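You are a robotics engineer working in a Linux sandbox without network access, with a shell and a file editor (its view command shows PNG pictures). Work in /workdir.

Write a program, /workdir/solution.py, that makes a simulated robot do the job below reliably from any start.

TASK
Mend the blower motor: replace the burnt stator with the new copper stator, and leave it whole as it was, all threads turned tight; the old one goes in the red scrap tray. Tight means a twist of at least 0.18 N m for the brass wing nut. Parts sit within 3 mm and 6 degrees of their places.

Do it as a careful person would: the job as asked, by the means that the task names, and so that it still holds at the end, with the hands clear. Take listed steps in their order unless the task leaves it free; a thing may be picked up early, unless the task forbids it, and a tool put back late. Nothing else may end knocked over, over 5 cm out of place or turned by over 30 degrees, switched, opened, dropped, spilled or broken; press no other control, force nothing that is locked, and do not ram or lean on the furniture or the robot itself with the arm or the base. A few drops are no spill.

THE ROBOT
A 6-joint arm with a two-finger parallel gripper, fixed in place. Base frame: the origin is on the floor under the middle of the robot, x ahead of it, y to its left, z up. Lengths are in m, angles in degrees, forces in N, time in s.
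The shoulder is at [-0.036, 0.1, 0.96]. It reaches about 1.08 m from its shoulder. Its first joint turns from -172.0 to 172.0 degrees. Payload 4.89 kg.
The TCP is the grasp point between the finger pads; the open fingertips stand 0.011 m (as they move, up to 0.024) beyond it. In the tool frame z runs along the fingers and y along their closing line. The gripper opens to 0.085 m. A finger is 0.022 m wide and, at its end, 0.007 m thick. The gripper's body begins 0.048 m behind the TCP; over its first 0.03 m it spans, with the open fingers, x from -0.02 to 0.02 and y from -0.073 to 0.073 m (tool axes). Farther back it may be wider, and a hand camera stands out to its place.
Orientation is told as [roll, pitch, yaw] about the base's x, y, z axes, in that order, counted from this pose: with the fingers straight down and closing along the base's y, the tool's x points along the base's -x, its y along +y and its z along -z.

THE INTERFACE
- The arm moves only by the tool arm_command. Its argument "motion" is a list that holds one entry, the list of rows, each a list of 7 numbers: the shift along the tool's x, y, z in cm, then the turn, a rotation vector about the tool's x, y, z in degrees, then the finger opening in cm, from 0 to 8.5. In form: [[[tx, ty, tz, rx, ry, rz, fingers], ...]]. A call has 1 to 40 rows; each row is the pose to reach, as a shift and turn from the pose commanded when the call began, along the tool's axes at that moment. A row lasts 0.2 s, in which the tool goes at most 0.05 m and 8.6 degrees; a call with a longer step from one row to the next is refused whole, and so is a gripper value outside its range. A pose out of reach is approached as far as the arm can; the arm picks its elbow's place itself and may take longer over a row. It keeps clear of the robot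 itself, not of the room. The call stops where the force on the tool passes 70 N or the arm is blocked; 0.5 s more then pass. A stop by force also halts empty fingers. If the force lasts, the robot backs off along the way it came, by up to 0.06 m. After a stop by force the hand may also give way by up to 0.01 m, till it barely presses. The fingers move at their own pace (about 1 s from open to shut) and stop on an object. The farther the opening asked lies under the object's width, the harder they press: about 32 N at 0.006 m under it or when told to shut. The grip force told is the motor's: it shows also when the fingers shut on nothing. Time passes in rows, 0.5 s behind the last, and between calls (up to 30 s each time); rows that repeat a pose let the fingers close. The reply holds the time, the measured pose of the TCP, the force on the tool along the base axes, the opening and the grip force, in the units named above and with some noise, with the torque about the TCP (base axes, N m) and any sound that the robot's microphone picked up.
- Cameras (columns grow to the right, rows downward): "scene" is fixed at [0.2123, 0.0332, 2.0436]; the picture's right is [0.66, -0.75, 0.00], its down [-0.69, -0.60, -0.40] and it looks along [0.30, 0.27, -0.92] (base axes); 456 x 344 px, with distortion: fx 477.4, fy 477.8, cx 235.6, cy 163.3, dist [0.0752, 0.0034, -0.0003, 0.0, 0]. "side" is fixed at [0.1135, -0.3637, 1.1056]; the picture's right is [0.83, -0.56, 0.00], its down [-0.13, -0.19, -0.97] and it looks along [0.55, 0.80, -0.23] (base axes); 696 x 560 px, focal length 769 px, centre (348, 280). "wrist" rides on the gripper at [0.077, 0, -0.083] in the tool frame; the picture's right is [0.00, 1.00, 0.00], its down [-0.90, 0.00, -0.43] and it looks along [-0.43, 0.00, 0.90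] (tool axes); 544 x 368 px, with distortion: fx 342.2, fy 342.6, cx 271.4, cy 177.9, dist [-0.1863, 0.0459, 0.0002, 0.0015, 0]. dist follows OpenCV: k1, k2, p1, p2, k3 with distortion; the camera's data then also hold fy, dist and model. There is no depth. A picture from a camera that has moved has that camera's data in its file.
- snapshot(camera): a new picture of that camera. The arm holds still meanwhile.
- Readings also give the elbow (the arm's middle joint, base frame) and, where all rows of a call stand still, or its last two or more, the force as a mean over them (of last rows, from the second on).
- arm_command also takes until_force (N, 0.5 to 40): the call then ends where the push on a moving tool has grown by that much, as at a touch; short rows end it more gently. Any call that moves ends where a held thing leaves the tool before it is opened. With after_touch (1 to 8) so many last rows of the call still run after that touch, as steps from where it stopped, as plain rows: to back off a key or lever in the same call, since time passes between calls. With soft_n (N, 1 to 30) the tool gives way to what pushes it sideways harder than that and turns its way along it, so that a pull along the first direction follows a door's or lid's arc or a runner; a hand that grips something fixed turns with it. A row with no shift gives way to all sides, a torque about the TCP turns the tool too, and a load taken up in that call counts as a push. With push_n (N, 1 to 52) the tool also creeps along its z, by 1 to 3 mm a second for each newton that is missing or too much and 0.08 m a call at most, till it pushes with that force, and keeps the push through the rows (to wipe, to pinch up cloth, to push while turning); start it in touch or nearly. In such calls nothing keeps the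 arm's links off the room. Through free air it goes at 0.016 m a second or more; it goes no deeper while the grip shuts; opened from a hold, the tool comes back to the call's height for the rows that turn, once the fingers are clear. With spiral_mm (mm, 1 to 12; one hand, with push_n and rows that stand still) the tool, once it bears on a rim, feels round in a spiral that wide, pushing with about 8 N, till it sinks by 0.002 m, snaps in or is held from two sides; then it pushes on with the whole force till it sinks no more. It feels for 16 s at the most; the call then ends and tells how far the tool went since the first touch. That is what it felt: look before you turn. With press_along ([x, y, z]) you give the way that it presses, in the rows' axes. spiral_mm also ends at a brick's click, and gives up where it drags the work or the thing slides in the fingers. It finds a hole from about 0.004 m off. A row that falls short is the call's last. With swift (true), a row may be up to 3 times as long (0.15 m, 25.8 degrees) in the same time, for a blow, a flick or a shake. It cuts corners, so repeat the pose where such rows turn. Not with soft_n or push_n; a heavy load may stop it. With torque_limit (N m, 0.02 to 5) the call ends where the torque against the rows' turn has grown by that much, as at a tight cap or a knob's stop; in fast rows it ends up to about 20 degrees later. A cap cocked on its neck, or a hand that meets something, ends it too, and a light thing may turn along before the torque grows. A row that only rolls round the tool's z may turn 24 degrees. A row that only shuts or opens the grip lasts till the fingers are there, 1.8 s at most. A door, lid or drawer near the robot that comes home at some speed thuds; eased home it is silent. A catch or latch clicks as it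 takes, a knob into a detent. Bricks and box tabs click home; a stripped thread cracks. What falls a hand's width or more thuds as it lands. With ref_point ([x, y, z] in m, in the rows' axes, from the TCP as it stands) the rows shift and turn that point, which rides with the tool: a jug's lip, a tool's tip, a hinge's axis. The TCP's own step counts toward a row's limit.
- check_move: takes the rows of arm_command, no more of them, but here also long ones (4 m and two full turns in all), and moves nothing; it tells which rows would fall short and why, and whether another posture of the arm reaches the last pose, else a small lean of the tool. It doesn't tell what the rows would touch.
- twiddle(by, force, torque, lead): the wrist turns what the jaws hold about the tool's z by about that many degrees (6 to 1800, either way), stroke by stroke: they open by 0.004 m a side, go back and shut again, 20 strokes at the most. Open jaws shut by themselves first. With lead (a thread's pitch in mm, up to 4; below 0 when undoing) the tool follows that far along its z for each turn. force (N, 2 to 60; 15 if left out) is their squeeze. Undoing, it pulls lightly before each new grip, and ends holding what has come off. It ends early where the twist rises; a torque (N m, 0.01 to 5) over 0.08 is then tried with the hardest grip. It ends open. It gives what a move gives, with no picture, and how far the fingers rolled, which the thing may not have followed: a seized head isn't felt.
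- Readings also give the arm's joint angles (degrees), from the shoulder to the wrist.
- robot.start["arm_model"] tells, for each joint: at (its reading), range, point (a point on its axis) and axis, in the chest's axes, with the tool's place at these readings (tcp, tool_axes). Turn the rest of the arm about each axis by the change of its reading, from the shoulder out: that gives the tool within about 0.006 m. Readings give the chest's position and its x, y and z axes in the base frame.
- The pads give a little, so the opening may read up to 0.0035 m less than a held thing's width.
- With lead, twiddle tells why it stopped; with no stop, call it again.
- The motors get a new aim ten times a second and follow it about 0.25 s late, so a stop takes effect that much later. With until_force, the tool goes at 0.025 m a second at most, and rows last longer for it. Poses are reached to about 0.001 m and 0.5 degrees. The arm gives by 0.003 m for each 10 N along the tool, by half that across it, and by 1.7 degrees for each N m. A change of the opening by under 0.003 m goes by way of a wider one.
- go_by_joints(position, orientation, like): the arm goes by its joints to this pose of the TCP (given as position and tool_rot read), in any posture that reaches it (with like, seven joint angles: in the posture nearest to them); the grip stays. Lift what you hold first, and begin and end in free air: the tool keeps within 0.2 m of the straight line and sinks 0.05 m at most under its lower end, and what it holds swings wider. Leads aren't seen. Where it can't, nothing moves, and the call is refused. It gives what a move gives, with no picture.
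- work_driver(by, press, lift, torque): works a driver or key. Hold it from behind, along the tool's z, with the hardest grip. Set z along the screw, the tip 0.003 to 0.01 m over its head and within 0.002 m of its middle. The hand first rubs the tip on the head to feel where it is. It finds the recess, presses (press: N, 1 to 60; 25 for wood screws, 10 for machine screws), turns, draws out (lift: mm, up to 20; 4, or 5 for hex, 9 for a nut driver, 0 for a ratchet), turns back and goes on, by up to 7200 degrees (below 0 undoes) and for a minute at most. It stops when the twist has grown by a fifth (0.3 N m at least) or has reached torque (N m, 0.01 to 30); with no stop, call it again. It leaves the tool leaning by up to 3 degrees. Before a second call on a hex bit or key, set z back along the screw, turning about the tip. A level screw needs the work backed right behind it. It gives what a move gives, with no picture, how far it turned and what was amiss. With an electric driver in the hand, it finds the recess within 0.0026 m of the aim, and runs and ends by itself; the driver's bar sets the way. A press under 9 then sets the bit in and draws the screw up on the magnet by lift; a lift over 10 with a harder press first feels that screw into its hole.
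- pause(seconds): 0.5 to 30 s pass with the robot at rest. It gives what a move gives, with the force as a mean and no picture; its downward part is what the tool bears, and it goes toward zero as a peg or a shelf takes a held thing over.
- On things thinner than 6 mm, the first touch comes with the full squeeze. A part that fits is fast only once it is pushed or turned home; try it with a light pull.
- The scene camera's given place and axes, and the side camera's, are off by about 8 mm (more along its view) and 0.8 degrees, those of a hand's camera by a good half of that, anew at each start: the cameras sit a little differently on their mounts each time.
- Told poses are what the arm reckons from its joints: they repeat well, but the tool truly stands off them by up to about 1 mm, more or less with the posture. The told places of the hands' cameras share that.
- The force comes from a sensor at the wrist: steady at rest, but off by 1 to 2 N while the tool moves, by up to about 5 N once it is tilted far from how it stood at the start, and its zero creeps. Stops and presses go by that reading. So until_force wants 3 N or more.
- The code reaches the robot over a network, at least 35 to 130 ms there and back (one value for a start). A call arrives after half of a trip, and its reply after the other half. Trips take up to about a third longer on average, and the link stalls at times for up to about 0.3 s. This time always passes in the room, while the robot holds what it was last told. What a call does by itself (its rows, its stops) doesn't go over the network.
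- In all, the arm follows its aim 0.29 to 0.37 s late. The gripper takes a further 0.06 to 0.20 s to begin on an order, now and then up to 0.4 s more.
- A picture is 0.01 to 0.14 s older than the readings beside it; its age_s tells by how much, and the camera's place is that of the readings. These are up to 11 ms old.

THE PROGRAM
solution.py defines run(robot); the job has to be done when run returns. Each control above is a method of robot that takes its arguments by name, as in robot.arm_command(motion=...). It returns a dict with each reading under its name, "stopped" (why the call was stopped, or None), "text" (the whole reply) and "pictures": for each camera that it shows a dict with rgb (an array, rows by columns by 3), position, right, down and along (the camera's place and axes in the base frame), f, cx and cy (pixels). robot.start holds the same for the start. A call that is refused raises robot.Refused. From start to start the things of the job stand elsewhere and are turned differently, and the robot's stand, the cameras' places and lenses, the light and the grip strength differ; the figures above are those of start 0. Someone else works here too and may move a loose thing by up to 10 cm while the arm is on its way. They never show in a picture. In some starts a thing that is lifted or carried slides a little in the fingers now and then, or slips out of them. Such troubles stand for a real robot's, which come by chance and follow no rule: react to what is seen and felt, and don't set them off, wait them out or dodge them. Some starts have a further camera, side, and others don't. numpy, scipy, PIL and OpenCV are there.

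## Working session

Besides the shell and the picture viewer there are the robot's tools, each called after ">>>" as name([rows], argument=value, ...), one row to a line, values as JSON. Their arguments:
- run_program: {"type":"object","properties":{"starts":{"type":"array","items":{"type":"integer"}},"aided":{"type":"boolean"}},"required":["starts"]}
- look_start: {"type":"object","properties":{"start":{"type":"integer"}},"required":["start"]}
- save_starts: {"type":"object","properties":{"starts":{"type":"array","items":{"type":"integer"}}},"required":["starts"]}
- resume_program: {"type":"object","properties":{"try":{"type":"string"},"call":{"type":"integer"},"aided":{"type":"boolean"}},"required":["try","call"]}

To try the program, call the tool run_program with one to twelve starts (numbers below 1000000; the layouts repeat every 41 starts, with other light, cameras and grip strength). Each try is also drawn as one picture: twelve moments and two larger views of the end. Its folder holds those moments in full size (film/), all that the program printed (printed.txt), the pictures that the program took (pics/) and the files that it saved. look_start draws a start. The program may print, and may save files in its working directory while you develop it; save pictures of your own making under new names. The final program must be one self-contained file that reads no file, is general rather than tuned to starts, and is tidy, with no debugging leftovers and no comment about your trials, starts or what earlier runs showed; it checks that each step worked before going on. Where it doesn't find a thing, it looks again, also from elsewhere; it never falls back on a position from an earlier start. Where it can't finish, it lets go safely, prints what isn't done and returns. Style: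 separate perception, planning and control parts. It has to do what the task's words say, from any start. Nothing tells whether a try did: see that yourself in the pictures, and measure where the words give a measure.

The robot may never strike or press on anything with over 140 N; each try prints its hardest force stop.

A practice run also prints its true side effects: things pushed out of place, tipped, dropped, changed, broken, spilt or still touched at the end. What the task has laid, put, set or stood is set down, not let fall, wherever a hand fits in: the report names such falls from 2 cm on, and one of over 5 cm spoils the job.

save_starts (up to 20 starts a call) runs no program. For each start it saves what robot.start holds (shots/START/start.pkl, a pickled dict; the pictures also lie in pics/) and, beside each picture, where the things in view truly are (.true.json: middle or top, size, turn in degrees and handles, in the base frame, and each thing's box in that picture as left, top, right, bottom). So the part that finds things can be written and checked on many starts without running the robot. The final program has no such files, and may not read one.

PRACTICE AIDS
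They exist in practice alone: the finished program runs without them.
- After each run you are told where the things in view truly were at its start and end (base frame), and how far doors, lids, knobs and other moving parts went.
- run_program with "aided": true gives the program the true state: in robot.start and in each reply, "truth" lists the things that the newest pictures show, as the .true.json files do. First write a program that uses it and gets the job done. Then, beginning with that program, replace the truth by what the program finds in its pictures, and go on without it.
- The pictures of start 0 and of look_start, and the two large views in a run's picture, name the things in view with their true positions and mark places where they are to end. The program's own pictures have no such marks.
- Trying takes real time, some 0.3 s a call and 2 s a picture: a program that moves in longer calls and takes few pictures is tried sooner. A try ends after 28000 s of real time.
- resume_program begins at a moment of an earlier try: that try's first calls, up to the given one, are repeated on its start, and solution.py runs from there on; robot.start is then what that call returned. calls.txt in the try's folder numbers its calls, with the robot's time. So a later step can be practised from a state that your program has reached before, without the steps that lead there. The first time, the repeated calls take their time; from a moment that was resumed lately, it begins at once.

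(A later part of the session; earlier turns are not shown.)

View /workdir/v/scene0.png

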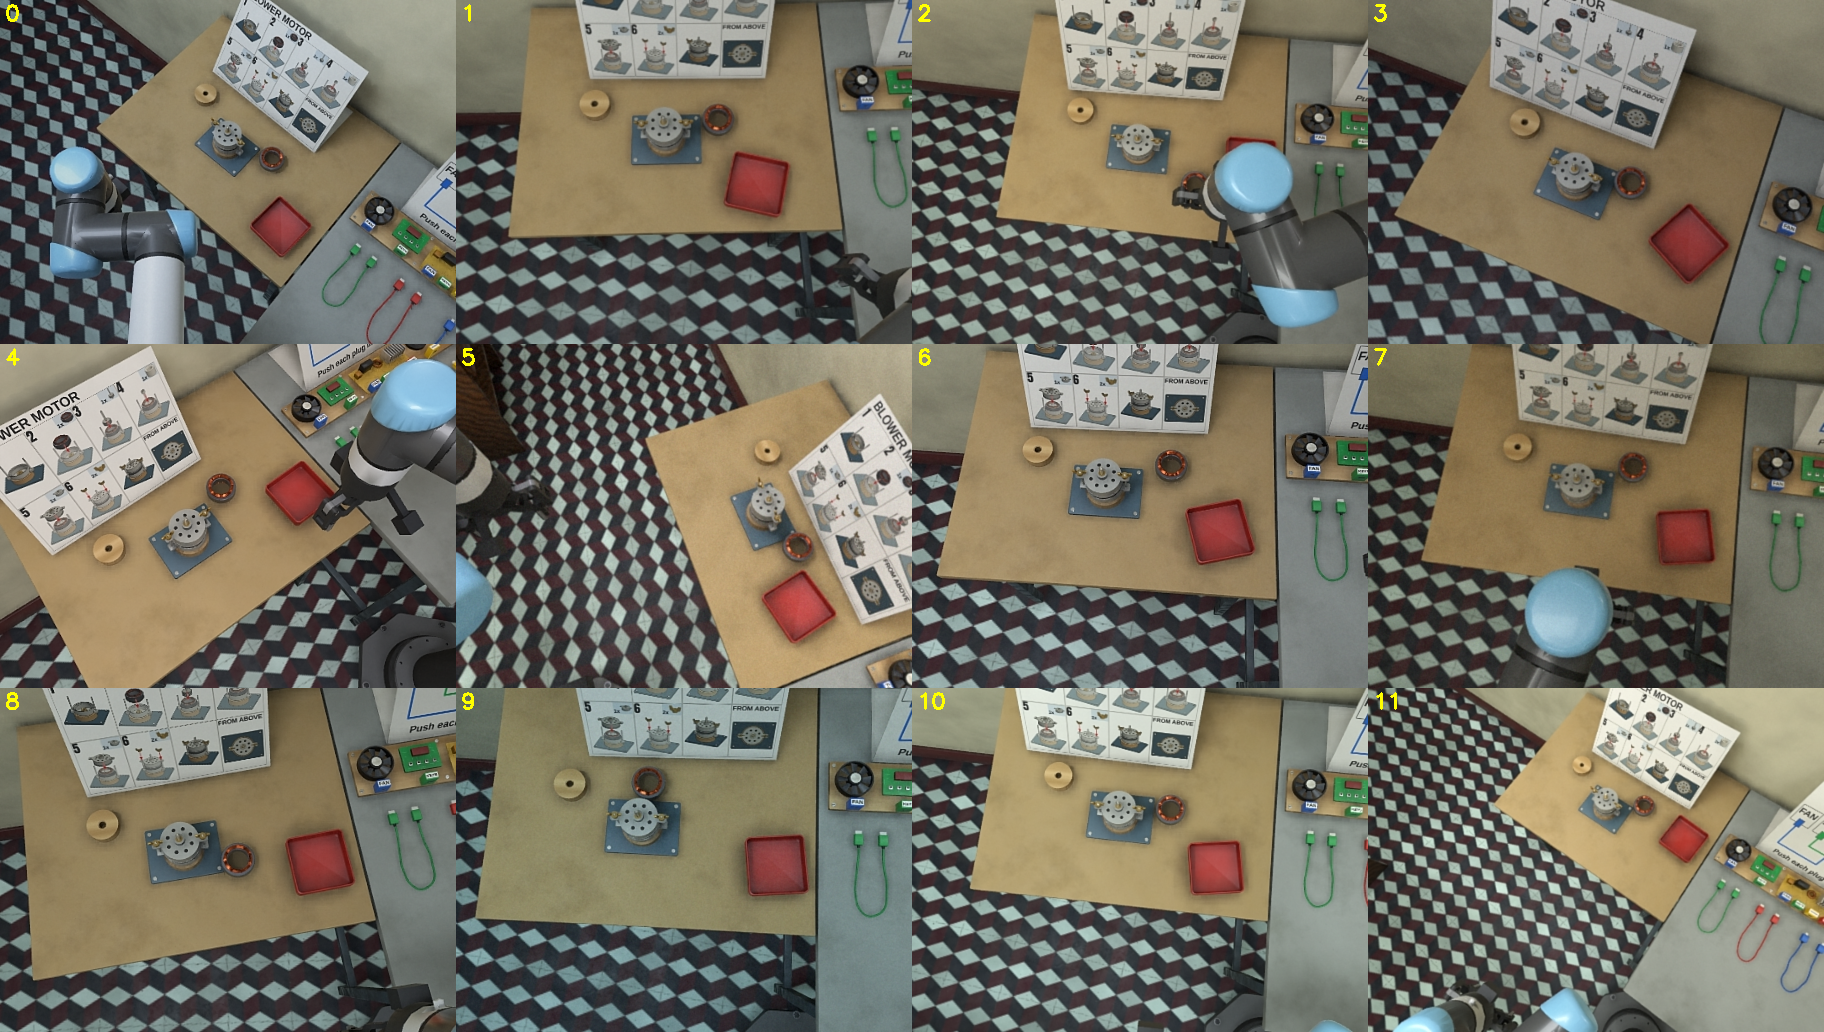

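```bash
cd /workdir; cat > lib0.py <<'E'
import numpy as np, cv2, pickle, math
from scipy.spatial.transform import Rotation as Rot
R0=np.diag([-1.,1.,-1.])
def rot_of(rpy): return Rot.from_euler('xyz',rpy,degrees=True).as_matrix()@R0
def rpy_of(R): return Rot.from_matrix(R@R0).as_euler('xyz',degrees=True)
class Arm:
    def __init__(s,robot):
        s.r=robot; s.last=robot.start; s.grip=min(8.5,robot.start['width']*100); s.n=0
    @property
    def p(s): return np.array(s.last['position'])
    @property
    def R(s): return rot_of(s.last['tool_rot'])
    def rep(s,tag=''):
        l=s.last
        print(tag,'t',l['time_s'],'p',l['position'],'r',l['tool_rot'],'F',l['wrist_force'],'T',l['torque'],'w',l['width'],'ff',l['finger_force'],'stop',l['stopped'])
    def cmd(s,rows,**k):
        s.last=s.r.arm_command(motion=[[list(map(float,r)) for r in rows]],**k); s.grip=rows[-1][6]; return s.last
    def move(s,p=None,rpy=None,grip=None,step=0.04,astep=7,hold=1,**k):
        p=s.p if p is None else np.array(p,float); R=s.R if rpy is None else rot_of(rpy)
        g=s.grip if grip is None else grip
        d=s.R.T@(p-s.p); rv=Rot.from_matrix(s.R.T@R).as_rotvec(degrees=True)
        n=max(1,int(math.ceil(max(np.linalg.norm(d)/step,np.linalg.norm(rv)/astep))))
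        n=min(n,40-hold)
        rows=[list(d*100*i/n)+list(rv*i/n)+[g] for i in range(1,n+1)]
        rows+= [rows[-1]]*hold
        return s.cmd(rows,**k)
    def snap(s,cam,name):
        r=s.r.snapshot(camera=cam); s.last=r
        pickle.dump(r,open(f'{name}.pkl','wb'))
        return r
E
cat > ex1.py <<'E'
def run(robot):
    a=Arm(robot)
    m=np.array([0.68,0.43,0.735])
    a.move([0.62,0.43,1.03],[0,0,0]); a.rep()
    print(a.last['text']); print(a.last.keys())
    r=a.snap('wrist','a'); print(r['text']); print(r.keys()); print(r.get('truth'))
    a.move([0.70,0.43,0.96],[0,-35,0]); a.rep(); a.snap('wrist','b')
    a.move([0.73,0.49,0.96],[0,-35,0]); a.rep(); a.snap('wrist','b1')
    a.move([0.73,0.37,0.96],[0,-35,0]); a.rep(); a.snap('wrist','b2')
    a.move([0.68,0.43,0.91],[0,0,0]); a.rep(); a.snap('wrist','c')
    a.move([0.72,0.43,0.93],[0,25,0]); a.rep(); a.snap('wrist','d')
    a.move([0.60,0.43,0.93],[0,-20,0]); a.rep()
    a.move([0.60,0.43,0.80],[0,-30,0]); a.rep(); a.snap('wrist','e')
    a.move([0.60,0.43,0.95],[0,0,0]); a.rep()
    a.move([0.73,0.30,0.85],[0,0,0]); a.rep(); a.snap('wrist','f')
    a.move([0.68,0.43,0.95],[0,0,0]); a.rep()
    a.move([0.74,0.60,0.85],[0,0,0]); a.rep(); a.snap('wrist','g')
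    a.move([0.68,0.43,0.95],[0,0,0]); a.rep()
E
cat lib0.py ex1.py > solution.py
```

```text
(no output)
```

>>> run_program(starts=[0], aided=true)

```text
start 0: the program crashed; ended at 3 s after 2 calls; force stops 0; side effects: none; picture: runs/004_start0/film.png
truly, at the start (base frame, m): new copper stator middle [0.73, 0.301, 0.754], turned -39.0 degrees; motor rotor middle [0.68, 0.43, 0.818], turned -90.0 degrees; motor end shield middle [0.68, 0.43, 0.821], turned -90.0 degrees; brass wing nut middle [0.68, 0.477, 0.837], turned -90.0 degrees; brass wing nut middle [0.68, 0.383, 0.837], turned -90.0 degrees; burnt stator middle [0.68, 0.43, 0.797], turned -90.0 degrees; motor scrap top [0.59, 0.155, 0.739], turned -94.0 degrees
truly, at the end (base frame, m): new copper stator middle [0.73, 0.301, 0.754], turned -39.0 degrees; motor rotor middle [0.68, 0.43, 0.818], turned -90.0 degrees; motor end shield middle [0.68, 0.43, 0.821], turned -90.0 degrees; brass wing nut middle [0.68, 0.477, 0.837], turned -90.0 degrees; brass wing nut middle [0.68, 0.383, 0.837], turned -90.0 degrees; burnt stator middle [0.68, 0.43, 0.797], turned -90.0 degrees; motor scrap top [0.59, 0.155, 0.739], turned -94.0 degrees; rotor block middle [0.765, 0.595, 0.747], turned -90.0 degrees; blower motor leaflet middle [0.938, 0.429, 0.868], turned -92.0 degrees; red scrap tray middle [0.59, 0.155, 0.749], turned -94.0 degrees
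40.0, -200.0]
chest position: [-0.0, 0.0, 0.96]
chest axes: [[1.0, -0.0001, 0.0], [0.0001, 1.0, 0.0], [0.0, 0.0, 1.0]]
dict_keys(['stopped', 'text', 'time_s', 'position', 'tool_rot', 'wrist_force', 'torque', 'width', 'finger_force', 'joint angles', 'elbow', "joints allow a turn about the tool's z of", 'chest position', 'chest axes', 'truth', 'pictures'])
taken
dict_keys(['stopped', 'text', 'taken', 'truth', 'pictures'])
[{'name': 'new copper stator', 'centre': [0.73, 0.301, 0.754], 'size': [0.073, 0.073, 0.038], 'yaw': -39.0, 'tilt': 0, 'foot_top_z': [0.735, 0.773]}, {'name': 'motor rotor', 'centre': [0.68, 0.43, 0.818], 'size': [0.043, 0.043, 0.102], 'yaw': -90.0, 'tilt': 0, 'foot_top_z': [0.767, 0.869]}, {'name': 'motor end shield', 'centre': [0.68, 0.43, 0.821], 'size': [0.114, 0.081, 0.039], 'yaw': -90.0, 'tilt': 0, 'foot_top_z': [0.802, 0.841]}, {'name': 'brass wing nut', 'centre': [0.68, 0.477, 0.837], 'size': [0.03, 0.013, 0.017], 'yaw': -90.0, 'tilt': 0, 'foot_top_z': [0.829, 0.846]}, {'name': 'brass wing nut', 'centre': [0.68, 0.383, 0.837], 'size': [0.03, 0.013, 0.017], 'yaw': -90.0, 'tilt': 0, 'foot_top_z': [0.829, 0.846]}, {'name': 'burnt stator', 'centre': [0.68, 0.43, 0.797], 'size': [0.073, 0.073, 0.038], 'yaw': -90.0, 'tilt': 0, 'foot_top_z': [0.778, 0.816]}, {'name': 'motor scrap', 'top': [0.59, 0.155, 0.739], 'size': [0.119, 0.119], 'yaw': -94.0}, {'name': 'rotor block', 'centre': [0.765, 0.595, 0.747], 'size': [0.068, 0.068, 0.024], 'yaw': -90.0, 'tilt': 0, 'foot_top_z': [0.735, 0.759]}, {'name': 'blower motor leaflet', 'centre': [0.938, 0.429, 0.868], 'size': [0.42, 0.193, 0.265], 'yaw': -92.0, 'tilt': 0, 'foot_top_z': [0.735, 1.0]}, {'name': 'red scrap tray', 'centre': [0.59, 0.155, 0.749], 'size': [0.125, 0.125, 0.028], 'yaw': -94.0, 'tilt': 0, 'foot_top_z':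 [0.735, 0.763]}]
Traceback (most recent call last):
  File "solution.py", line 37, in run
    a.move([0.70,0.43,0.96],[0,-35,0]); a.rep(); a.snap('wrist','b')
    ~~~~~~^^^^^^^^^^^^^^^^^^^^^^^^^^^^
  File "solution.py", line 21, in move
    d=s.R.T@(p-s.p); rv=Rot.from_matrix(s.R.T@R).as_rotvec(degrees=True)
      ^^^
  File "solution.py", line 12, in R
    def R(s): return rot_of(s.last['tool_rot'])
                            ~~~~~~^^^^^^^^^^^^
KeyError: 'tool_rot'
```

```bash
cd /workdir; sed -i 's/r=s.r.snapshot(camera=cam); s.last=r/r=s.r.snapshot(camera=cam); r["arm"]={k:v for k,v in s.last.items() if k!="pictures"}/' lib0.py; sed -i "s/; print(r\['text'\]); print(r.keys()); print(r.get('truth'))//; s/print(a.last\['text'\]); print(a.last.keys())/print(a.last['text'], a.last['pictures'].keys())/" ex1.py; cat lib0.py ex1.py > solution.py; ls runs/004_start0 runs/004_start0/*/; cat runs/004_start0/calls.txt
```

```text
runs/004_start0:
a.pkl
calls.txt
film
film.png
pics
printed.txt
solution.py

runs/004_start0/film/:
00_0s.png
01_0s.png
02_0s.png
03_0s.png
04_0s.png
05_0s.png
06_3s.png
07_3s.png
08_3s.png
09_3s.png
10_3s.png
11_3s.png

runs/004_start0/pics/:
000_scene.json
000_scene.png
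000_side.json
000_side.png
000_wrist.json
000_wrist.png
002_wrist.json
002_wrist.png
1 2.7 s arm_command
2 2.8 s snapshot
```

>>> run_program(starts=[0], aided=true)

```text
start 0: the program ran to its end; ended at 27 s after 22 calls; force stops 0; side effects: none; picture: runs/005_start0/film.png
truly, at the start (base frame, m): new copper stator middle [0.73, 0.301, 0.754], turned -39.0 degrees; motor rotor middle [0.68, 0.43, 0.818], turned -90.0 degrees; motor end shield middle [0.68, 0.43, 0.821], turned -90.0 degrees; brass wing nut middle [0.68, 0.477, 0.837], turned -90.0 degrees; brass wing nut middle [0.68, 0.383, 0.837], turned -90.0 degrees; burnt stator middle [0.68, 0.43, 0.797], turned -90.0 degrees; motor scrap top [0.59, 0.155, 0.739], turned -94.0 degrees
truly, at the end (base frame, m): new copper stator middle [0.73, 0.301, 0.754], turned -39.0 degrees; motor rotor middle [0.68, 0.43, 0.818], turned -90.0 degrees; motor end shield middle [0.68, 0.43, 0.821], turned -90.0 degrees; brass wing nut middle [0.68, 0.477, 0.837], turned -90.0 degrees; brass wing nut middle [0.68, 0.383, 0.837], turned -90.0 degrees; burnt stator middle [0.68, 0.43, 0.797], turned -90.0 degrees; motor scrap top [0.59, 0.155, 0.739], turned -94.0 degrees; rotor block middle [0.765, 0.595, 0.747], turned -90.0 degrees; blower motor leaflet middle [0.938, 0.429, 0.868], turned -92.0 degrees; red scrap tray middle [0.59, 0.155, 0.749], turned -94.0 degrees
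 t 2.7 p [0.62, 0.4298, 1.0301] r [0.0, 0.1, 0.0] F [0.2, -1.0, -0.1] T [0.11, 0.04, 0.0] w 0.0852 ff 0.0 stop None
time_s: 2.7
position: [0.62, 0.4298, 1.0301]
tool_rot: [0.0, 0.1, 0.0]
wrist_force: [0.2, -1.0, -0.1]
torque: [0.11, 0.04, 0.0]
width: 0.0852
finger_force: 0.0
joint angles: [26.6, 29.0, 0.0, 69.8, 98.7, 90.0, 26.6]
elbow: [0.241, 0.098, 1.332]
joints allow a turn about the tool's z of: [140.0, -200.0]
chest position: [-0.0, 0.0, 0.96]
chest axes: [[1.0, -0.0001, 0.0], [0.0001, 1.0, 0.0], [0.0, 0.0, 1.0]] dict_keys([])
 t 4.9 p [0.7, 0.4305, 0.9605] r [-0.2, -35.0, 0.1] F [0.5, -1.6, 2.0] T [0.13, 0.25, 0.13] w 0.0852 ff 0.0 stop None
 t 6.3 p [0.7296, 0.4903, 0.9593] r [0.1, -35.2, -0.2] F [0.3, -2.1, 1.2] T [0.21, 0.16, 0.15] w 0.0852 ff 0.1 stop None
 t 8.1 p [0.731, 0.3692, 0.9607] r [-0.1, -35.1, 0.1] F [1.1, -1.2, 1.4] T [0.1, 0.3, 0.11] w 0.0852 ff 0.0 stop None
 t 10.2 p [0.6791, 0.4303, 0.91] r [0.1, 0.2, 0.2] F [-0.1, -1.1, 0.3] T [0.14, -0.01, 0.02] w 0.0852 ff 0.0 stop None
 t 12.0 p [0.7201, 0.4298, 0.9304] r [0.1, 24.8, -0.2] F [-0.1, -0.1, -1.0] T [0.01, 0.08, 0.01] w 0.0852 ff 0.1 stop None
 t 14.4 p [0.6002, 0.4299, 0.9296] r [-0.2, -19.8, 0.2] F [0.4, -0.7, 0.8] T [0.07, 0.14, 0.03] w 0.0852 ff 0.1 stop None
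 t 16.1 p [0.5996, 0.4298, 0.7999] r [0.3, -30.1, -0.1] F [0.5, -1.4, 1.9] T [0.09, 0.24, 0.09] w 0.0852 ff 0.1 stop None
 t 18.1 p [0.5999, 0.4309, 0.9508] r [0.0, 0.0, 0.1] F [0.0, -0.1, 0.2] T [-0.02, 0.03, 0.0] w 0.0852 ff 0.1 stop None
 t 20.2 p [0.7303, 0.2994, 0.8497] r [0.0, 0.0, 0.1] F [0.1, -0.4, 0.1] T [0.02, 0.04, 0.01] w 0.0852 ff 0.1 stop None
 t 22.3 p [0.6801, 0.4306, 0.95] r [-0.1, -0.1, -0.2] F [0.8, -0.9, 0.5] T [0.11, 0.11, -0.01] w 0.0852 ff 0.0 stop None
 t 24.4 p [0.74, 0.5998, 0.8493] r [-0.1, 0.5, 0.1] F [0.0, -0.1, 0.6] T [0.01, 0.0, -0.01] w 0.0852 ff 0.1 stop None
 t 26.6 p [0.6791, 0.4297, 0.9498] r [0.2, -0.4, -0.3] F [1.0, -0.7, -0.2] T [0.06, 0.2, -0.01] w 0.0852 ff 0.0 stop None
```

```bash
cd /workdir; cat > sheet.py <<'E'
import sys,pickle,cv2,numpy as np
# usage: sheet.py out scale cols files...
out,sc,cols=sys.argv[1],float(sys.argv[2]),int(sys.argv[3]); ims=[]
for f in sys.argv[4:]:
    crop=None
    if '@' in f: f,c=f.split('@'); crop=list(map(int,c.split(',')))
    if f.endswith('.pkl'):
        d=pickle.load(open(f,'rb')); im=list(d['pictures'].values())[0]['rgb'][:,:,::-1]
    else: im=cv2.imread(f)
    if crop: im=im[crop[1]:crop[3],crop[0]:crop[2]]
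    im=cv2.resize(im,None,fx=sc,fy=sc,interpolation=cv2.INTER_CUBIC if sc>=1 else cv2.INTER_AREA)
    cv2.putText(im,f.split('/')[-1][:-4],(3,14),0,0.5,(0,255,255),1); ims.append(im)
h=max(i.shape[0] for i in ims); w=max(i.shape[1] for i in ims)
ims=[cv2.copyMakeBorder(i,0,h-i.shape[0],0,w-i.shape[1],0) for i in ims]
while len(ims)%cols: ims.append(np.zeros_like(ims[0]))
cv2.imwrite(out,np.vstack([np.hstack(ims[i:i+cols]) for i in range(0,len(ims),cols)]))
E
R=runs/005_start0; python3 sheet.py v/a.png 1.6 2 $R/b1.pkl $R/b2.pkl; python3 sheet.py v/b.png 1.5 2 $R/c.pkl $R/d.pkl $R/e.pkl $R/f.pkl
```

```text
(no output)
```

View /workdir/v/a.png

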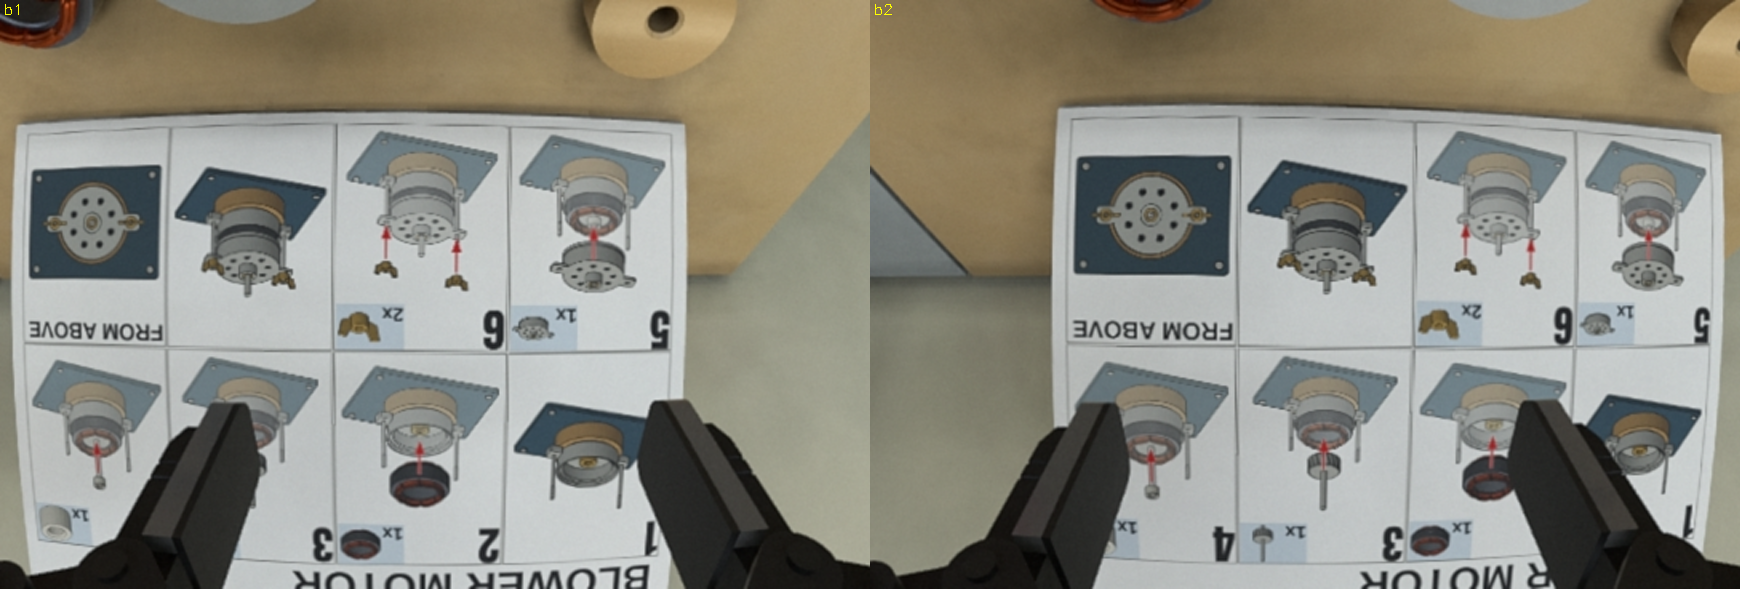

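View /workdir/v/b.png

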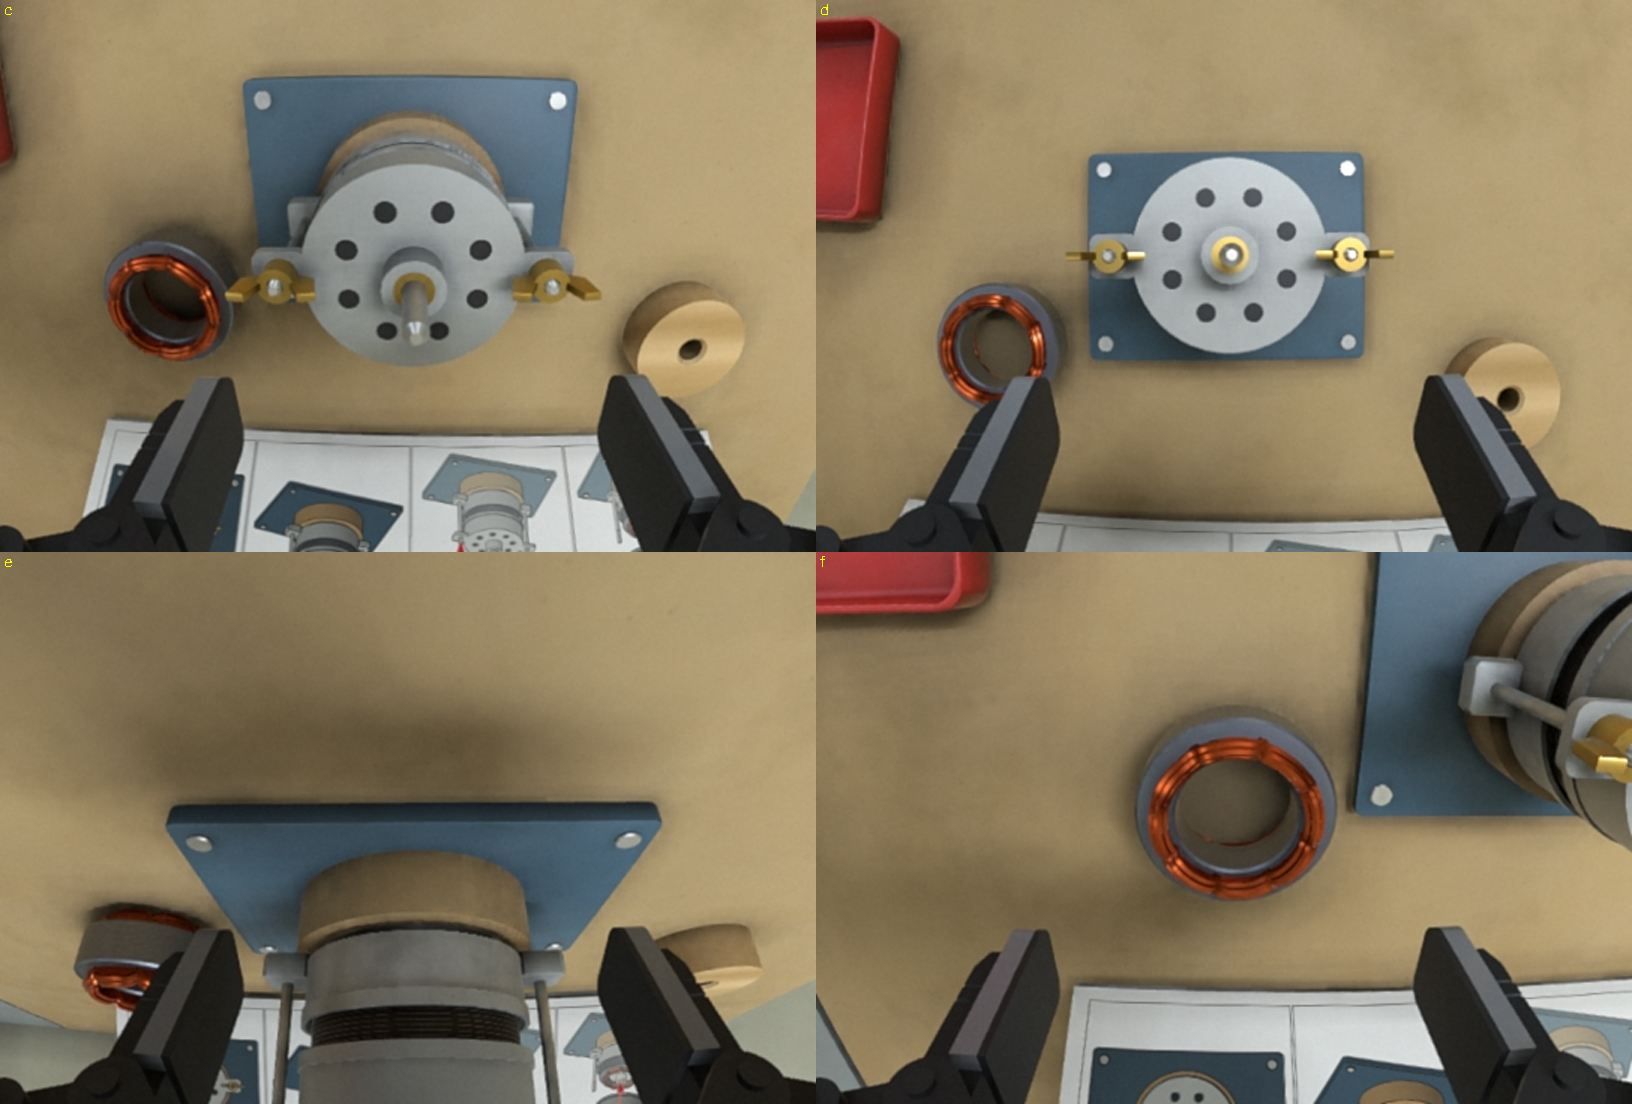

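```bash
cd /workdir; cat >> lib0.py <<'E'
def tr(l,name):
    return [(t['centre'],t.get('yaw'),t.get('tilt')) for t in l.get('truth',[]) if name in t['name'] and 'centre' in t]
E
cat > ex2.py <<'E'
def run(robot):
    a=Arm(robot)
    n=np.array([0.68,0.383])
    a.move([0.68,0.43,0.95],[0,0,0]); a.snap('wrist','a')
    a.move([*n,0.90],[0,0,-90],grip=2.5,hold=2); a.move([*n,0.90],[0,0,-90],hold=2); a.rep(); a.snap('wrist','b')
    a.move([*n,0.8635],[0,0,-90],hold=2,until_force=5); a.rep(); a.snap('wrist','c'); a.snap('side','c2')
    a.cmd([[0,0,0,0,0,0,0]]); a.rep('shut'); a.cmd([[0,0,0,0,0,0,0]]*3); a.rep('shut'); a.snap('wrist','d'); a.snap('side','d2')
    print(tr(a.last,'nut'))
    for i in range(6):
        a.cmd([[0,0,0,0,0,-2.5,0]]+[[0,0,0,0,0,-5,0]]*3); a.rep('turn'); print(tr(a.last,'nut'))
    for i in range(5):
        a.cmd([[0,0,0,0,0,-15,0]]+[[0,0,0,0,0,-30,0]]*3); a.rep('turn'); print(tr(a.last,'nut'))
    a.snap('wrist','e'); a.snap('side','e2')
    a.cmd([[0,0,0,0,0,0,2.5]]);a.rep('open'); print(tr(a.last,'nut'))
    a.move([*n,0.90],hold=2); a.rep(); a.snap('wrist','f')
E
cat lib0.py ex2.py > solution.py
```

```text
(no output)
```

>>> run_program(starts=[0], aided=true)

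```text
start 0: the program ran to its end; ended at 33 s after 28 calls; force stops 0; side effects: none; picture: runs/006_start0/film.png
truly, at the start (base frame, m): new copper stator middle [0.73, 0.301, 0.754], turned -39.0 degrees; motor rotor middle [0.68, 0.43, 0.818], turned -90.0 degrees; motor end shield middle [0.68, 0.43, 0.821], turned -90.0 degrees; brass wing nut middle [0.68, 0.477, 0.837], turned -90.0 degrees; brass wing nut middle [0.68, 0.383, 0.837], turned -90.0 degrees; burnt stator middle [0.68, 0.43, 0.797], turned -90.0 degrees; motor scrap top [0.59, 0.155, 0.739], turned -94.0 degrees
truly, at the end (base frame, m): new copper stator middle [0.73, 0.301, 0.754], turned -39.0 degrees; motor rotor middle [0.68, 0.43, 0.818], turned -90.0 degrees; motor end shield middle [0.68, 0.43, 0.822], turned -90.0 degrees; brass wing nut middle [0.68, 0.477, 0.837], turned -90.0 degrees; brass wing nut middle [0.68, 0.383, 0.838], turned 90.0 degrees; burnt stator middle [0.68, 0.43, 0.797], turned -90.0 degrees; motor scrap top [0.59, 0.155, 0.739], turned -94.0 degrees; blower motor leaflet middle [0.938, 0.429, 0.868], turned -92.0 degrees; rotor block middle [0.765, 0.595, 0.747], turned -90.0 degrees; red scrap tray middle [0.59, 0.155, 0.749], turned -94.0 degrees
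, 0.837], -90.0, 0)]
turn t 15.5 p [0.68, 0.3821, 0.8635] r [-0.2, -0.3, -85.5] F [-3.1, -2.3, 0.4] T [0.04, 0.11, -0.27] w 0.0036 ff 27.4 stop None
[([0.68, 0.477, 0.837], -90.0, 0), ([0.68, 0.383, 0.837], -86.0, 0)]
turn t 17.0 p [0.6801, 0.3821, 0.8636] r [-0.2, -0.2, -80.5] F [-3.3, -2.0, 0.4] T [0.0, 0.09, -0.27] w 0.0036 ff 27.3 stop None
[([0.68, 0.477, 0.837], -90.0, 0), ([0.68, 0.383, 0.837], -81.0, 0)]
turn t 18.5 p [0.6801, 0.3822, 0.8636] r [-0.1, -0.3, -75.2] F [-2.8, -1.7, 1.1] T [-0.05, 0.13, -0.17] w 0.0032 ff 27.4 stop None
[([0.68, 0.477, 0.837], -90.0, 0), ([0.68, 0.383, 0.837], -76.0, 0)]
turn t 20.0 p [0.6801, 0.3822, 0.8636] r [0.0, -0.3, -70.2] F [-0.1, 0.1, -0.1] T [-0.01, 0.0, -0.11] w 0.0032 ff 27.9 stop None
[([0.68, 0.477, 0.837], -90.0, 0), ([0.68, 0.383, 0.838], -71.0, 0)]
turn t 21.5 p [0.6802, 0.3822, 0.8636] r [0.0, -0.3, -65.0] F [1.1, 0.1, 0.2] T [-0.01, 0.16, -0.06] w 0.0032 ff 27.1 stop None
[([0.68, 0.477, 0.837], -90.0, 0), ([0.68, 0.383, 0.838], -65.0, 0)]
turn t 23.1 p [0.6802, 0.3822, 0.8636] r [0.0, -0.3, -60.0] F [0.5, -0.1, 0.4] T [0.0, 0.07, -0.04] w 0.0032 ff 27.5 stop None
[([0.68, 0.477, 0.837], -90.0, 0), ([0.68, 0.383, 0.838], -60.0, 0)]
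turn t 24.6 p [0.6804, 0.3824, 0.8637] r [0.1, -0.3, -30.0] F [1.0, 0.0, 0.4] T [0.1, 0.05, -0.01] w 0.0032 ff 27.6 stop None
[([0.68, 0.477, 0.837], -90.0, 0), ([0.68, 0.383, 0.838], -30.0, 0)]
turn t 26.1 p [0.6807, 0.3829, 0.8636] r [-0.1, -0.2, 0.1] F [0.9, -0.1, 0.1] T [0.11, 0.19, -0.03] w 0.0032 ff 28.0 stop None
[([0.68, 0.477, 0.837], -90.0, 0), ([0.68, 0.383, 0.838], 0.0, 0)]
turn t 27.6 p [0.6805, 0.3832, 0.8637] r [0.0, -0.3, 30.3] F [2.4, 2.0, -0.3] T [0.14, 0.0, -0.01] w 0.0032 ff 27.7 stop None
[([0.68, 0.477, 0.837], -90.0, 0), ([0.68, 0.383, 0.838], 30.0, 0)]
turn t 29.1 p [0.6802, 0.3834, 0.8638] r [-0.2, -0.1, 60.1] F [0.9, 3.3, 1.6] T [0.26, 0.11, -0.02] w 0.0032 ff 27.2 stop None
[([0.68, 0.477, 0.837], -90.0, 0), ([0.68, 0.383, 0.838], 60.0, 0)]
turn t 30.6 p [0.6799, 0.3834, 0.8638] r [-0.2, -0.2, 90.2] F [-2.1, 1.7, 2.1] T [0.05, 0.04, -0.05] w 0.0032 ff 27.4 stop None
[([0.68, 0.477, 0.837], -90.0, 0), ([0.68, 0.383, 0.838], 90.0, 0)]
open t 32.1 p [0.6806, 0.3827, 0.8629] r [-0.1, 0.3, 89.9] F [-0.4, -0.4, 0.3] T [0.03, -0.03, -0.01] w 0.0248 ff 0.0 stop None
[([0.68, 0.477, 0.837], -90.0, 0), ([0.68, 0.383, 0.838], 90.0, 0)]
 t 33.4 p [0.6797, 0.3831, 0.9001] r [-0.1, 0.3, 89.9] F [0.2, -0.7, -0.5] T [0.08, 0.07, -0.01] w 0.0248 ff 0.1 stop None
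```

```bash
cd /workdir; R=runs/006_start0; head -8 $R/printed.txt; python3 sheet.py v/a.png 1.2 2 $R/b.pkl $R/d.pkl $R/e.pkl $R/f.pkl;  python3 sheet.py v/b.png 2.5 3 $R/c2.pkl@290,110,490,400 $R/d2.pkl@290,110,490,400 $R/e2.pkl@290,110,490,400
```

```text
 t 8.2 p [0.6795, 0.383, 0.9001] r [-0.1, 0.1, -90.0] F [0.4, -0.5, 0.7] T [0.05, 0.1, 0.01] w 0.0257 ff 0.1 stop None
 t 10.9 p [0.6804, 0.3821, 0.8635] r [0.2, -0.3, -90.0] F [0.5, -0.4, 1.2] T [0.04, 0.09, 0.0] w 0.0252 ff 0.0 stop None
shut t 12.5 p [0.6799, 0.3821, 0.8635] r [0.1, -0.3, -90.0] F [-2.0, 0.0, 0.6] T [-0.04, 0.15, -0.01] w 0.0032 ff 27.6 stop None
shut t 13.8 p [0.6799, 0.3821, 0.8635] r [0.1, -0.3, -90.0] F [-1.8, -0.4, 0.6] T [0.0, 0.19, -0.01] w 0.0032 ff 27.4 stop None
[([0.68, 0.477, 0.837], -90.0, 0), ([0.68, 0.383, 0.837], -90.0, 0)]
turn t 15.5 p [0.68, 0.3821, 0.8635] r [-0.2, -0.3, -85.5] F [-3.1, -2.3, 0.4] T [0.04, 0.11, -0.27] w 0.0036 ff 27.4 stop None
[([0.68, 0.477, 0.837], -90.0, 0), ([0.68, 0.383, 0.837], -86.0, 0)]
turn t 17.0 p [0.6801, 0.3821, 0.8636] r [-0.2, -0.2, -80.5] F [-3.3, -2.0, 0.4] T [0.0, 0.09, -0.27] w 0.0036 ff 27.3 stop None
```

View /workdir/v/a.png

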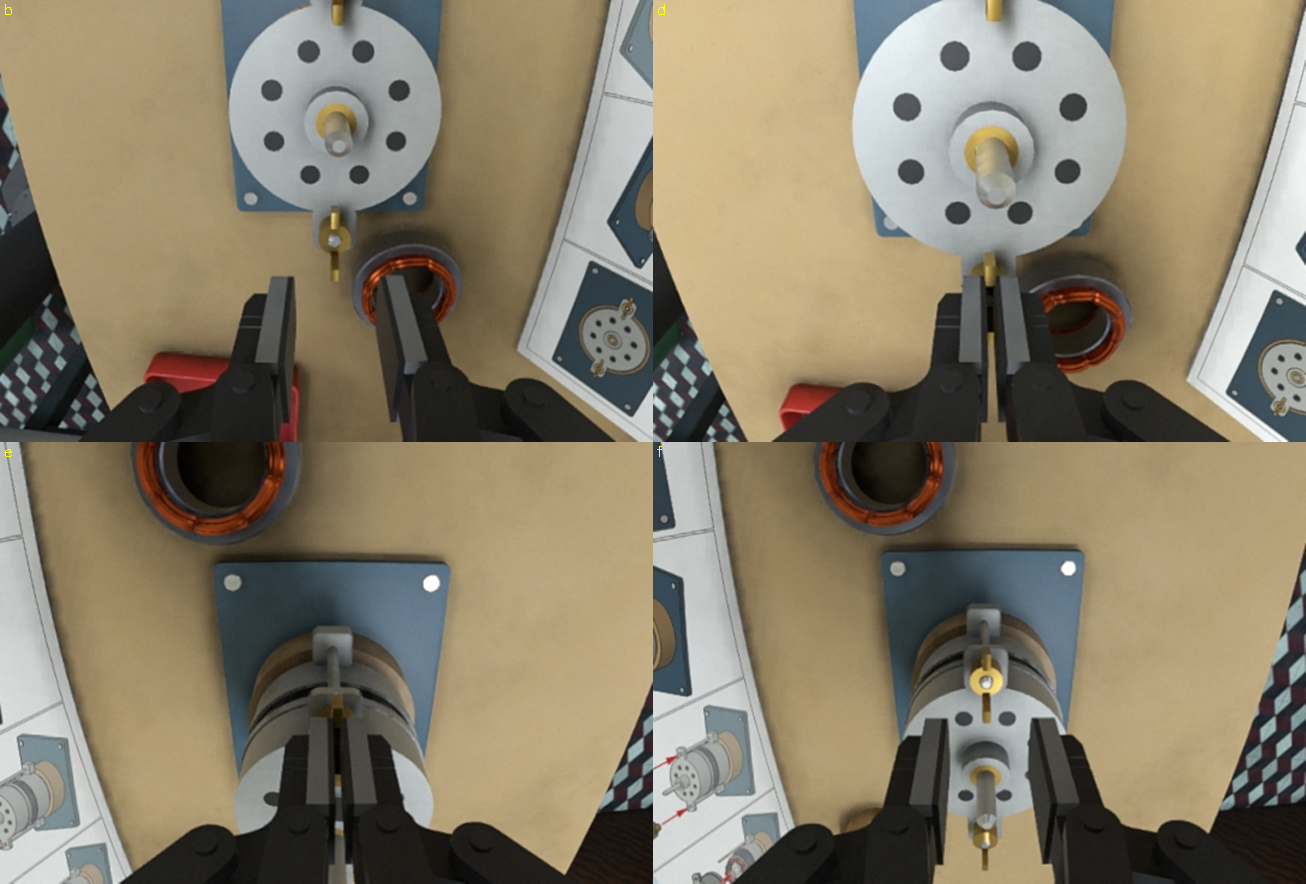

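View /workdir/v/b.png

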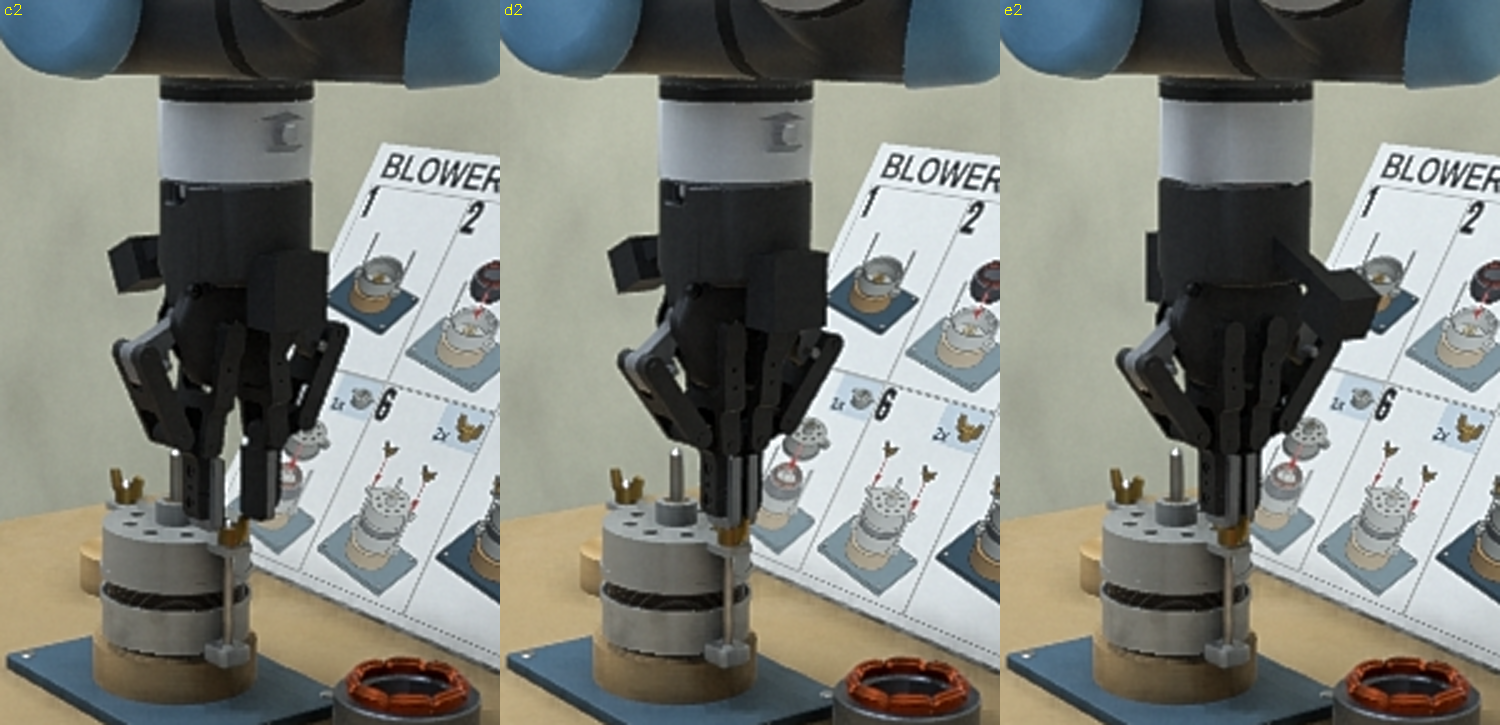

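```bash
cd /workdir; cat > ex3.py <<'E'
def run(robot):
    a=Arm(robot)
    n=np.array([0.68,0.383])
    P=a.p.copy(); R=a.R.copy()
    def go(p,rpy,hold=1,**k):
        nonlocal P,R
        p=np.array(p,float); Rn=rot_of(rpy)
        d=R.T@(p-P); rv=Rot.from_matrix(R.T@Rn).as_rotvec(degrees=True)
        n=max(1,int(math.ceil(max(np.linalg.norm(d)/0.04,np.linalg.norm(rv)/7))))
        rows=[list(d*100*i/n)+list(rv*i/n)+[2.5] for i in range(1,n+1)]; rows+=[rows[-1]]*hold
        a.cmd(rows,**k); P=p; R=Rn
        print(np.round(p,4),rpy,hold,k,'err',np.round((a.p-p)*1000,1),np.round(np.array(a.last['tool_rot'])-rpy,1),a.last['wrist_force'],a.last['torque'])
    b=np.array([0.68,0.383,0.92])
    go(b,[0,0,0]); go(b,[0,0,0]); go(b,[0,0,0],5)
    for d in [(0.0003,0,0),(0.0006,0,0),(0.0006,0.0005,0),(0.0016,0.0005,0),(0.0016,0.0025,0),(0.0016,0.0025,-0.005),(0.0016,0.0025,-0.01),(0.0016,0.0025,-0.03),(0,0,0),(0,0,-0.03),(0,0,0),(0,0,-0.03)]:
        go(b+d,[0,0,0])
    go(b,[0,0,0],0); go(b,[0,0,0],0)
    go(b+(0,0,-0.03),[0,0,0],1,until_force=5)
    go(b,[0,0,0],1,until_force=5)
    for y in (45,90,0,-90): go(b,[0,0,y]); go(b,[0,0,y],3)
    for i in range(4): a.last=robot.pause(seconds=1); a.rep()
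E
cat lib0.py ex3.py > solution.py
```

```text
(no output)
```

>>> run_program(starts=[0])

```text
start 0: the program ran to its end; ended at 50 s after 31 calls; force stops 0; side effects: none; picture: runs/007_start0/film.png
truly, at the start (base frame, m): new copper stator middle [0.73, 0.301, 0.754], turned -39.0 degrees; motor rotor middle [0.68, 0.43, 0.818], turned -90.0 degrees; motor end shield middle [0.68, 0.43, 0.821], turned -90.0 degrees; brass wing nut middle [0.68, 0.477, 0.837], turned -90.0 degrees; brass wing nut middle [0.68, 0.383, 0.837], turned -90.0 degrees; burnt stator middle [0.68, 0.43, 0.797], turned -90.0 degrees; motor scrap top [0.59, 0.155, 0.739], turned -94.0 degrees
truly, at the end (base frame, m): new copper stator middle [0.73, 0.301, 0.754], turned -39.0 degrees; motor rotor middle [0.68, 0.43, 0.818], turned -90.0 degrees; motor end shield middle [0.68, 0.43, 0.821], turned -90.0 degrees; brass wing nut middle [0.68, 0.477, 0.837], turned -90.0 degrees; brass wing nut middle [0.68, 0.383, 0.837], turned -90.0 degrees; burnt stator middle [0.68, 0.43, 0.797], turned -90.0 degrees; motor scrap top [0.59, 0.155, 0.739], turned -94.0 degrees; blower motor leaflet middle [0.938, 0.429, 0.868], turned -92.0 degrees; rotor block middle [0.765, 0.595, 0.747], turned -90.0 degrees; red scrap tray middle [0.59, 0.155, 0.749], turned -94.0 degrees
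.1, 0.5] [0.13, 0.12, 0.0]
[0.6816 0.3855 0.91  ] [0, 0, 0] 1 {} err [-0.4  0.2  0.1] [0.  0.  0.1] [0.3, -0.6, 0.3] [0.08, 0.08, 0.0]
[0.6816 0.3855 0.89  ] [0, 0, 0] 1 {} err [-0.3  0.1  0.5] [0.  0.  0.1] [0.4, -0.7, 0.5] [0.07, 0.06, 0.0]
[0.68  0.383 0.92 ] [0, 0, 0] 1 {} err [-0.6 -0.2 -0.5] [0.  0.  0.1] [0.4, -0.7, -0.4] [0.05, 0.07, -0.01]
[0.68  0.383 0.89 ] [0, 0, 0] 1 {} err [-0.4 -0.1 -0.3] [0.  0.  0.1] [0.8, -0.4, 0.3] [0.02, 0.16, 0.02]
[0.68  0.383 0.92 ] [0, 0, 0] 1 {} err [-0.3 -0.2  0.1] [0.  0.  0.1] [0.8, -0.2, -0.1] [-0.01, 0.13, 0.01]
[0.68  0.383 0.89 ] [0, 0, 0] 1 {} err [-0.1  0.  -0.1] [0.  0.  0.1] [-0.1, -0.5, 0.0] [0.04, 0.01, 0.0]
[0.68  0.383 0.92 ] [0, 0, 0] 0 {} err [-0.1 -0.2  0.2] [ 0.  -0.1  0.1] [0.2, -0.4, -0.4] [0.03, 0.06, -0.01]
[0.68  0.383 0.92 ] [0, 0, 0] 0 {} err [ 0.  -0.2  0.2] [0.  0.  0.1] [0.9, -0.5, -0.5] [0.05, 0.14, -0.01]
[0.68  0.383 0.89 ] [0, 0, 0] 1 {'until_force': 5} err [ 0.2 -0.2  0. ] [0.  0.  0.1] [0.4, -1.3, 0.2] [0.14, 0.08, 0.01]
[0.68  0.383 0.92 ] [0, 0, 0] 1 {'until_force': 5} err [ 0.1 -0.2  0.3] [0.  0.  0.1] [0.6, -0.6, 0.0] [0.06, 0.11, -0.01]
[0.68  0.383 0.92 ] [0, 0, 45] 1 {} err [ 0.1 -0.3  0.2] [0.1 0.  0.1] [-0.5, -0.8, -1.0] [0.1, -0.05, 0.0]
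[0.68  0.383 0.92 ] [0, 0, 45] 3 {} err [ 0.1 -0.3  0.2] [0.1 0.  0. ] [-0.1, -0.8, -0.6] [0.1, 0.0, 0.01]
[0.68  0.383 0.92 ] [0, 0, 90] 1 {} err [ 0.2 -0.3  0.2] [ 0.1 -0.1  0.1] [0.0, -0.3, -0.1] [0.02, 0.02, -0.01]
[0.68  0.383 0.92 ] [0, 0, 90] 3 {} err [ 0.2 -0.3  0.2] [ 0.1 -0.1  0. ] [-0.2, -0.6, -0.2] [0.05, 0.01, -0.02]
[0.68  0.383 0.92 ] [0, 0, 0] 1 {} err [ 0.  -0.4  0. ] [0. 0. 0.] [0.4, -0.6, 0.0] [0.06, 0.08, -0.02]
[0.68  0.383 0.92 ] [0, 0, 0] 3 {} err [ 0.  -0.4  0. ] [0. 0. 0.] [0.6, -0.5, -0.2] [0.05, 0.11, -0.03]
[0.68  0.383 0.92 ] [0, 0, -90] 1 {} err [-0.1 -0.1  0. ] [-0.1 -0.1  0. ] [1.0, -0.5, 0.7] [0.04, 0.17, 0.0]
[0.68  0.383 0.92 ] [0, 0, -90] 3 {} err [-0.2 -0.1  0.1] [-0.1 -0.1  0.1] [0.8, -0.5, 0.4] [0.04, 0.15, 0.0]
 t 44.7 p [0.6798, 0.3829, 0.9201] r [-0.1, -0.1, -89.9] F [0.9, -0.8, 0.5] T [0.09, 0.14, -0.01] w 0.0252 ff 0.0 stop None
 t 46.3 p [0.6798, 0.3829, 0.9201] r [-0.1, -0.1, -89.9] F [0.9, -0.3, 0.3] T [0.04, 0.14, -0.01] w 0.0252 ff 0.1 stop None
 t 47.8 p [0.6798, 0.3829, 0.9201] r [-0.1, -0.1, -89.9] F [0.8, -0.3, 0.3] T [0.02, 0.14, -0.01] w 0.0252 ff 0.1 stop None
 t 49.4 p [0.6798, 0.3829, 0.9201] r [-0.1, -0.1, -89.9] F [0.7, -0.4, 0.4] T [0.03, 0.12, -0.02] w 0.0252 ff 0.0 stop None
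```

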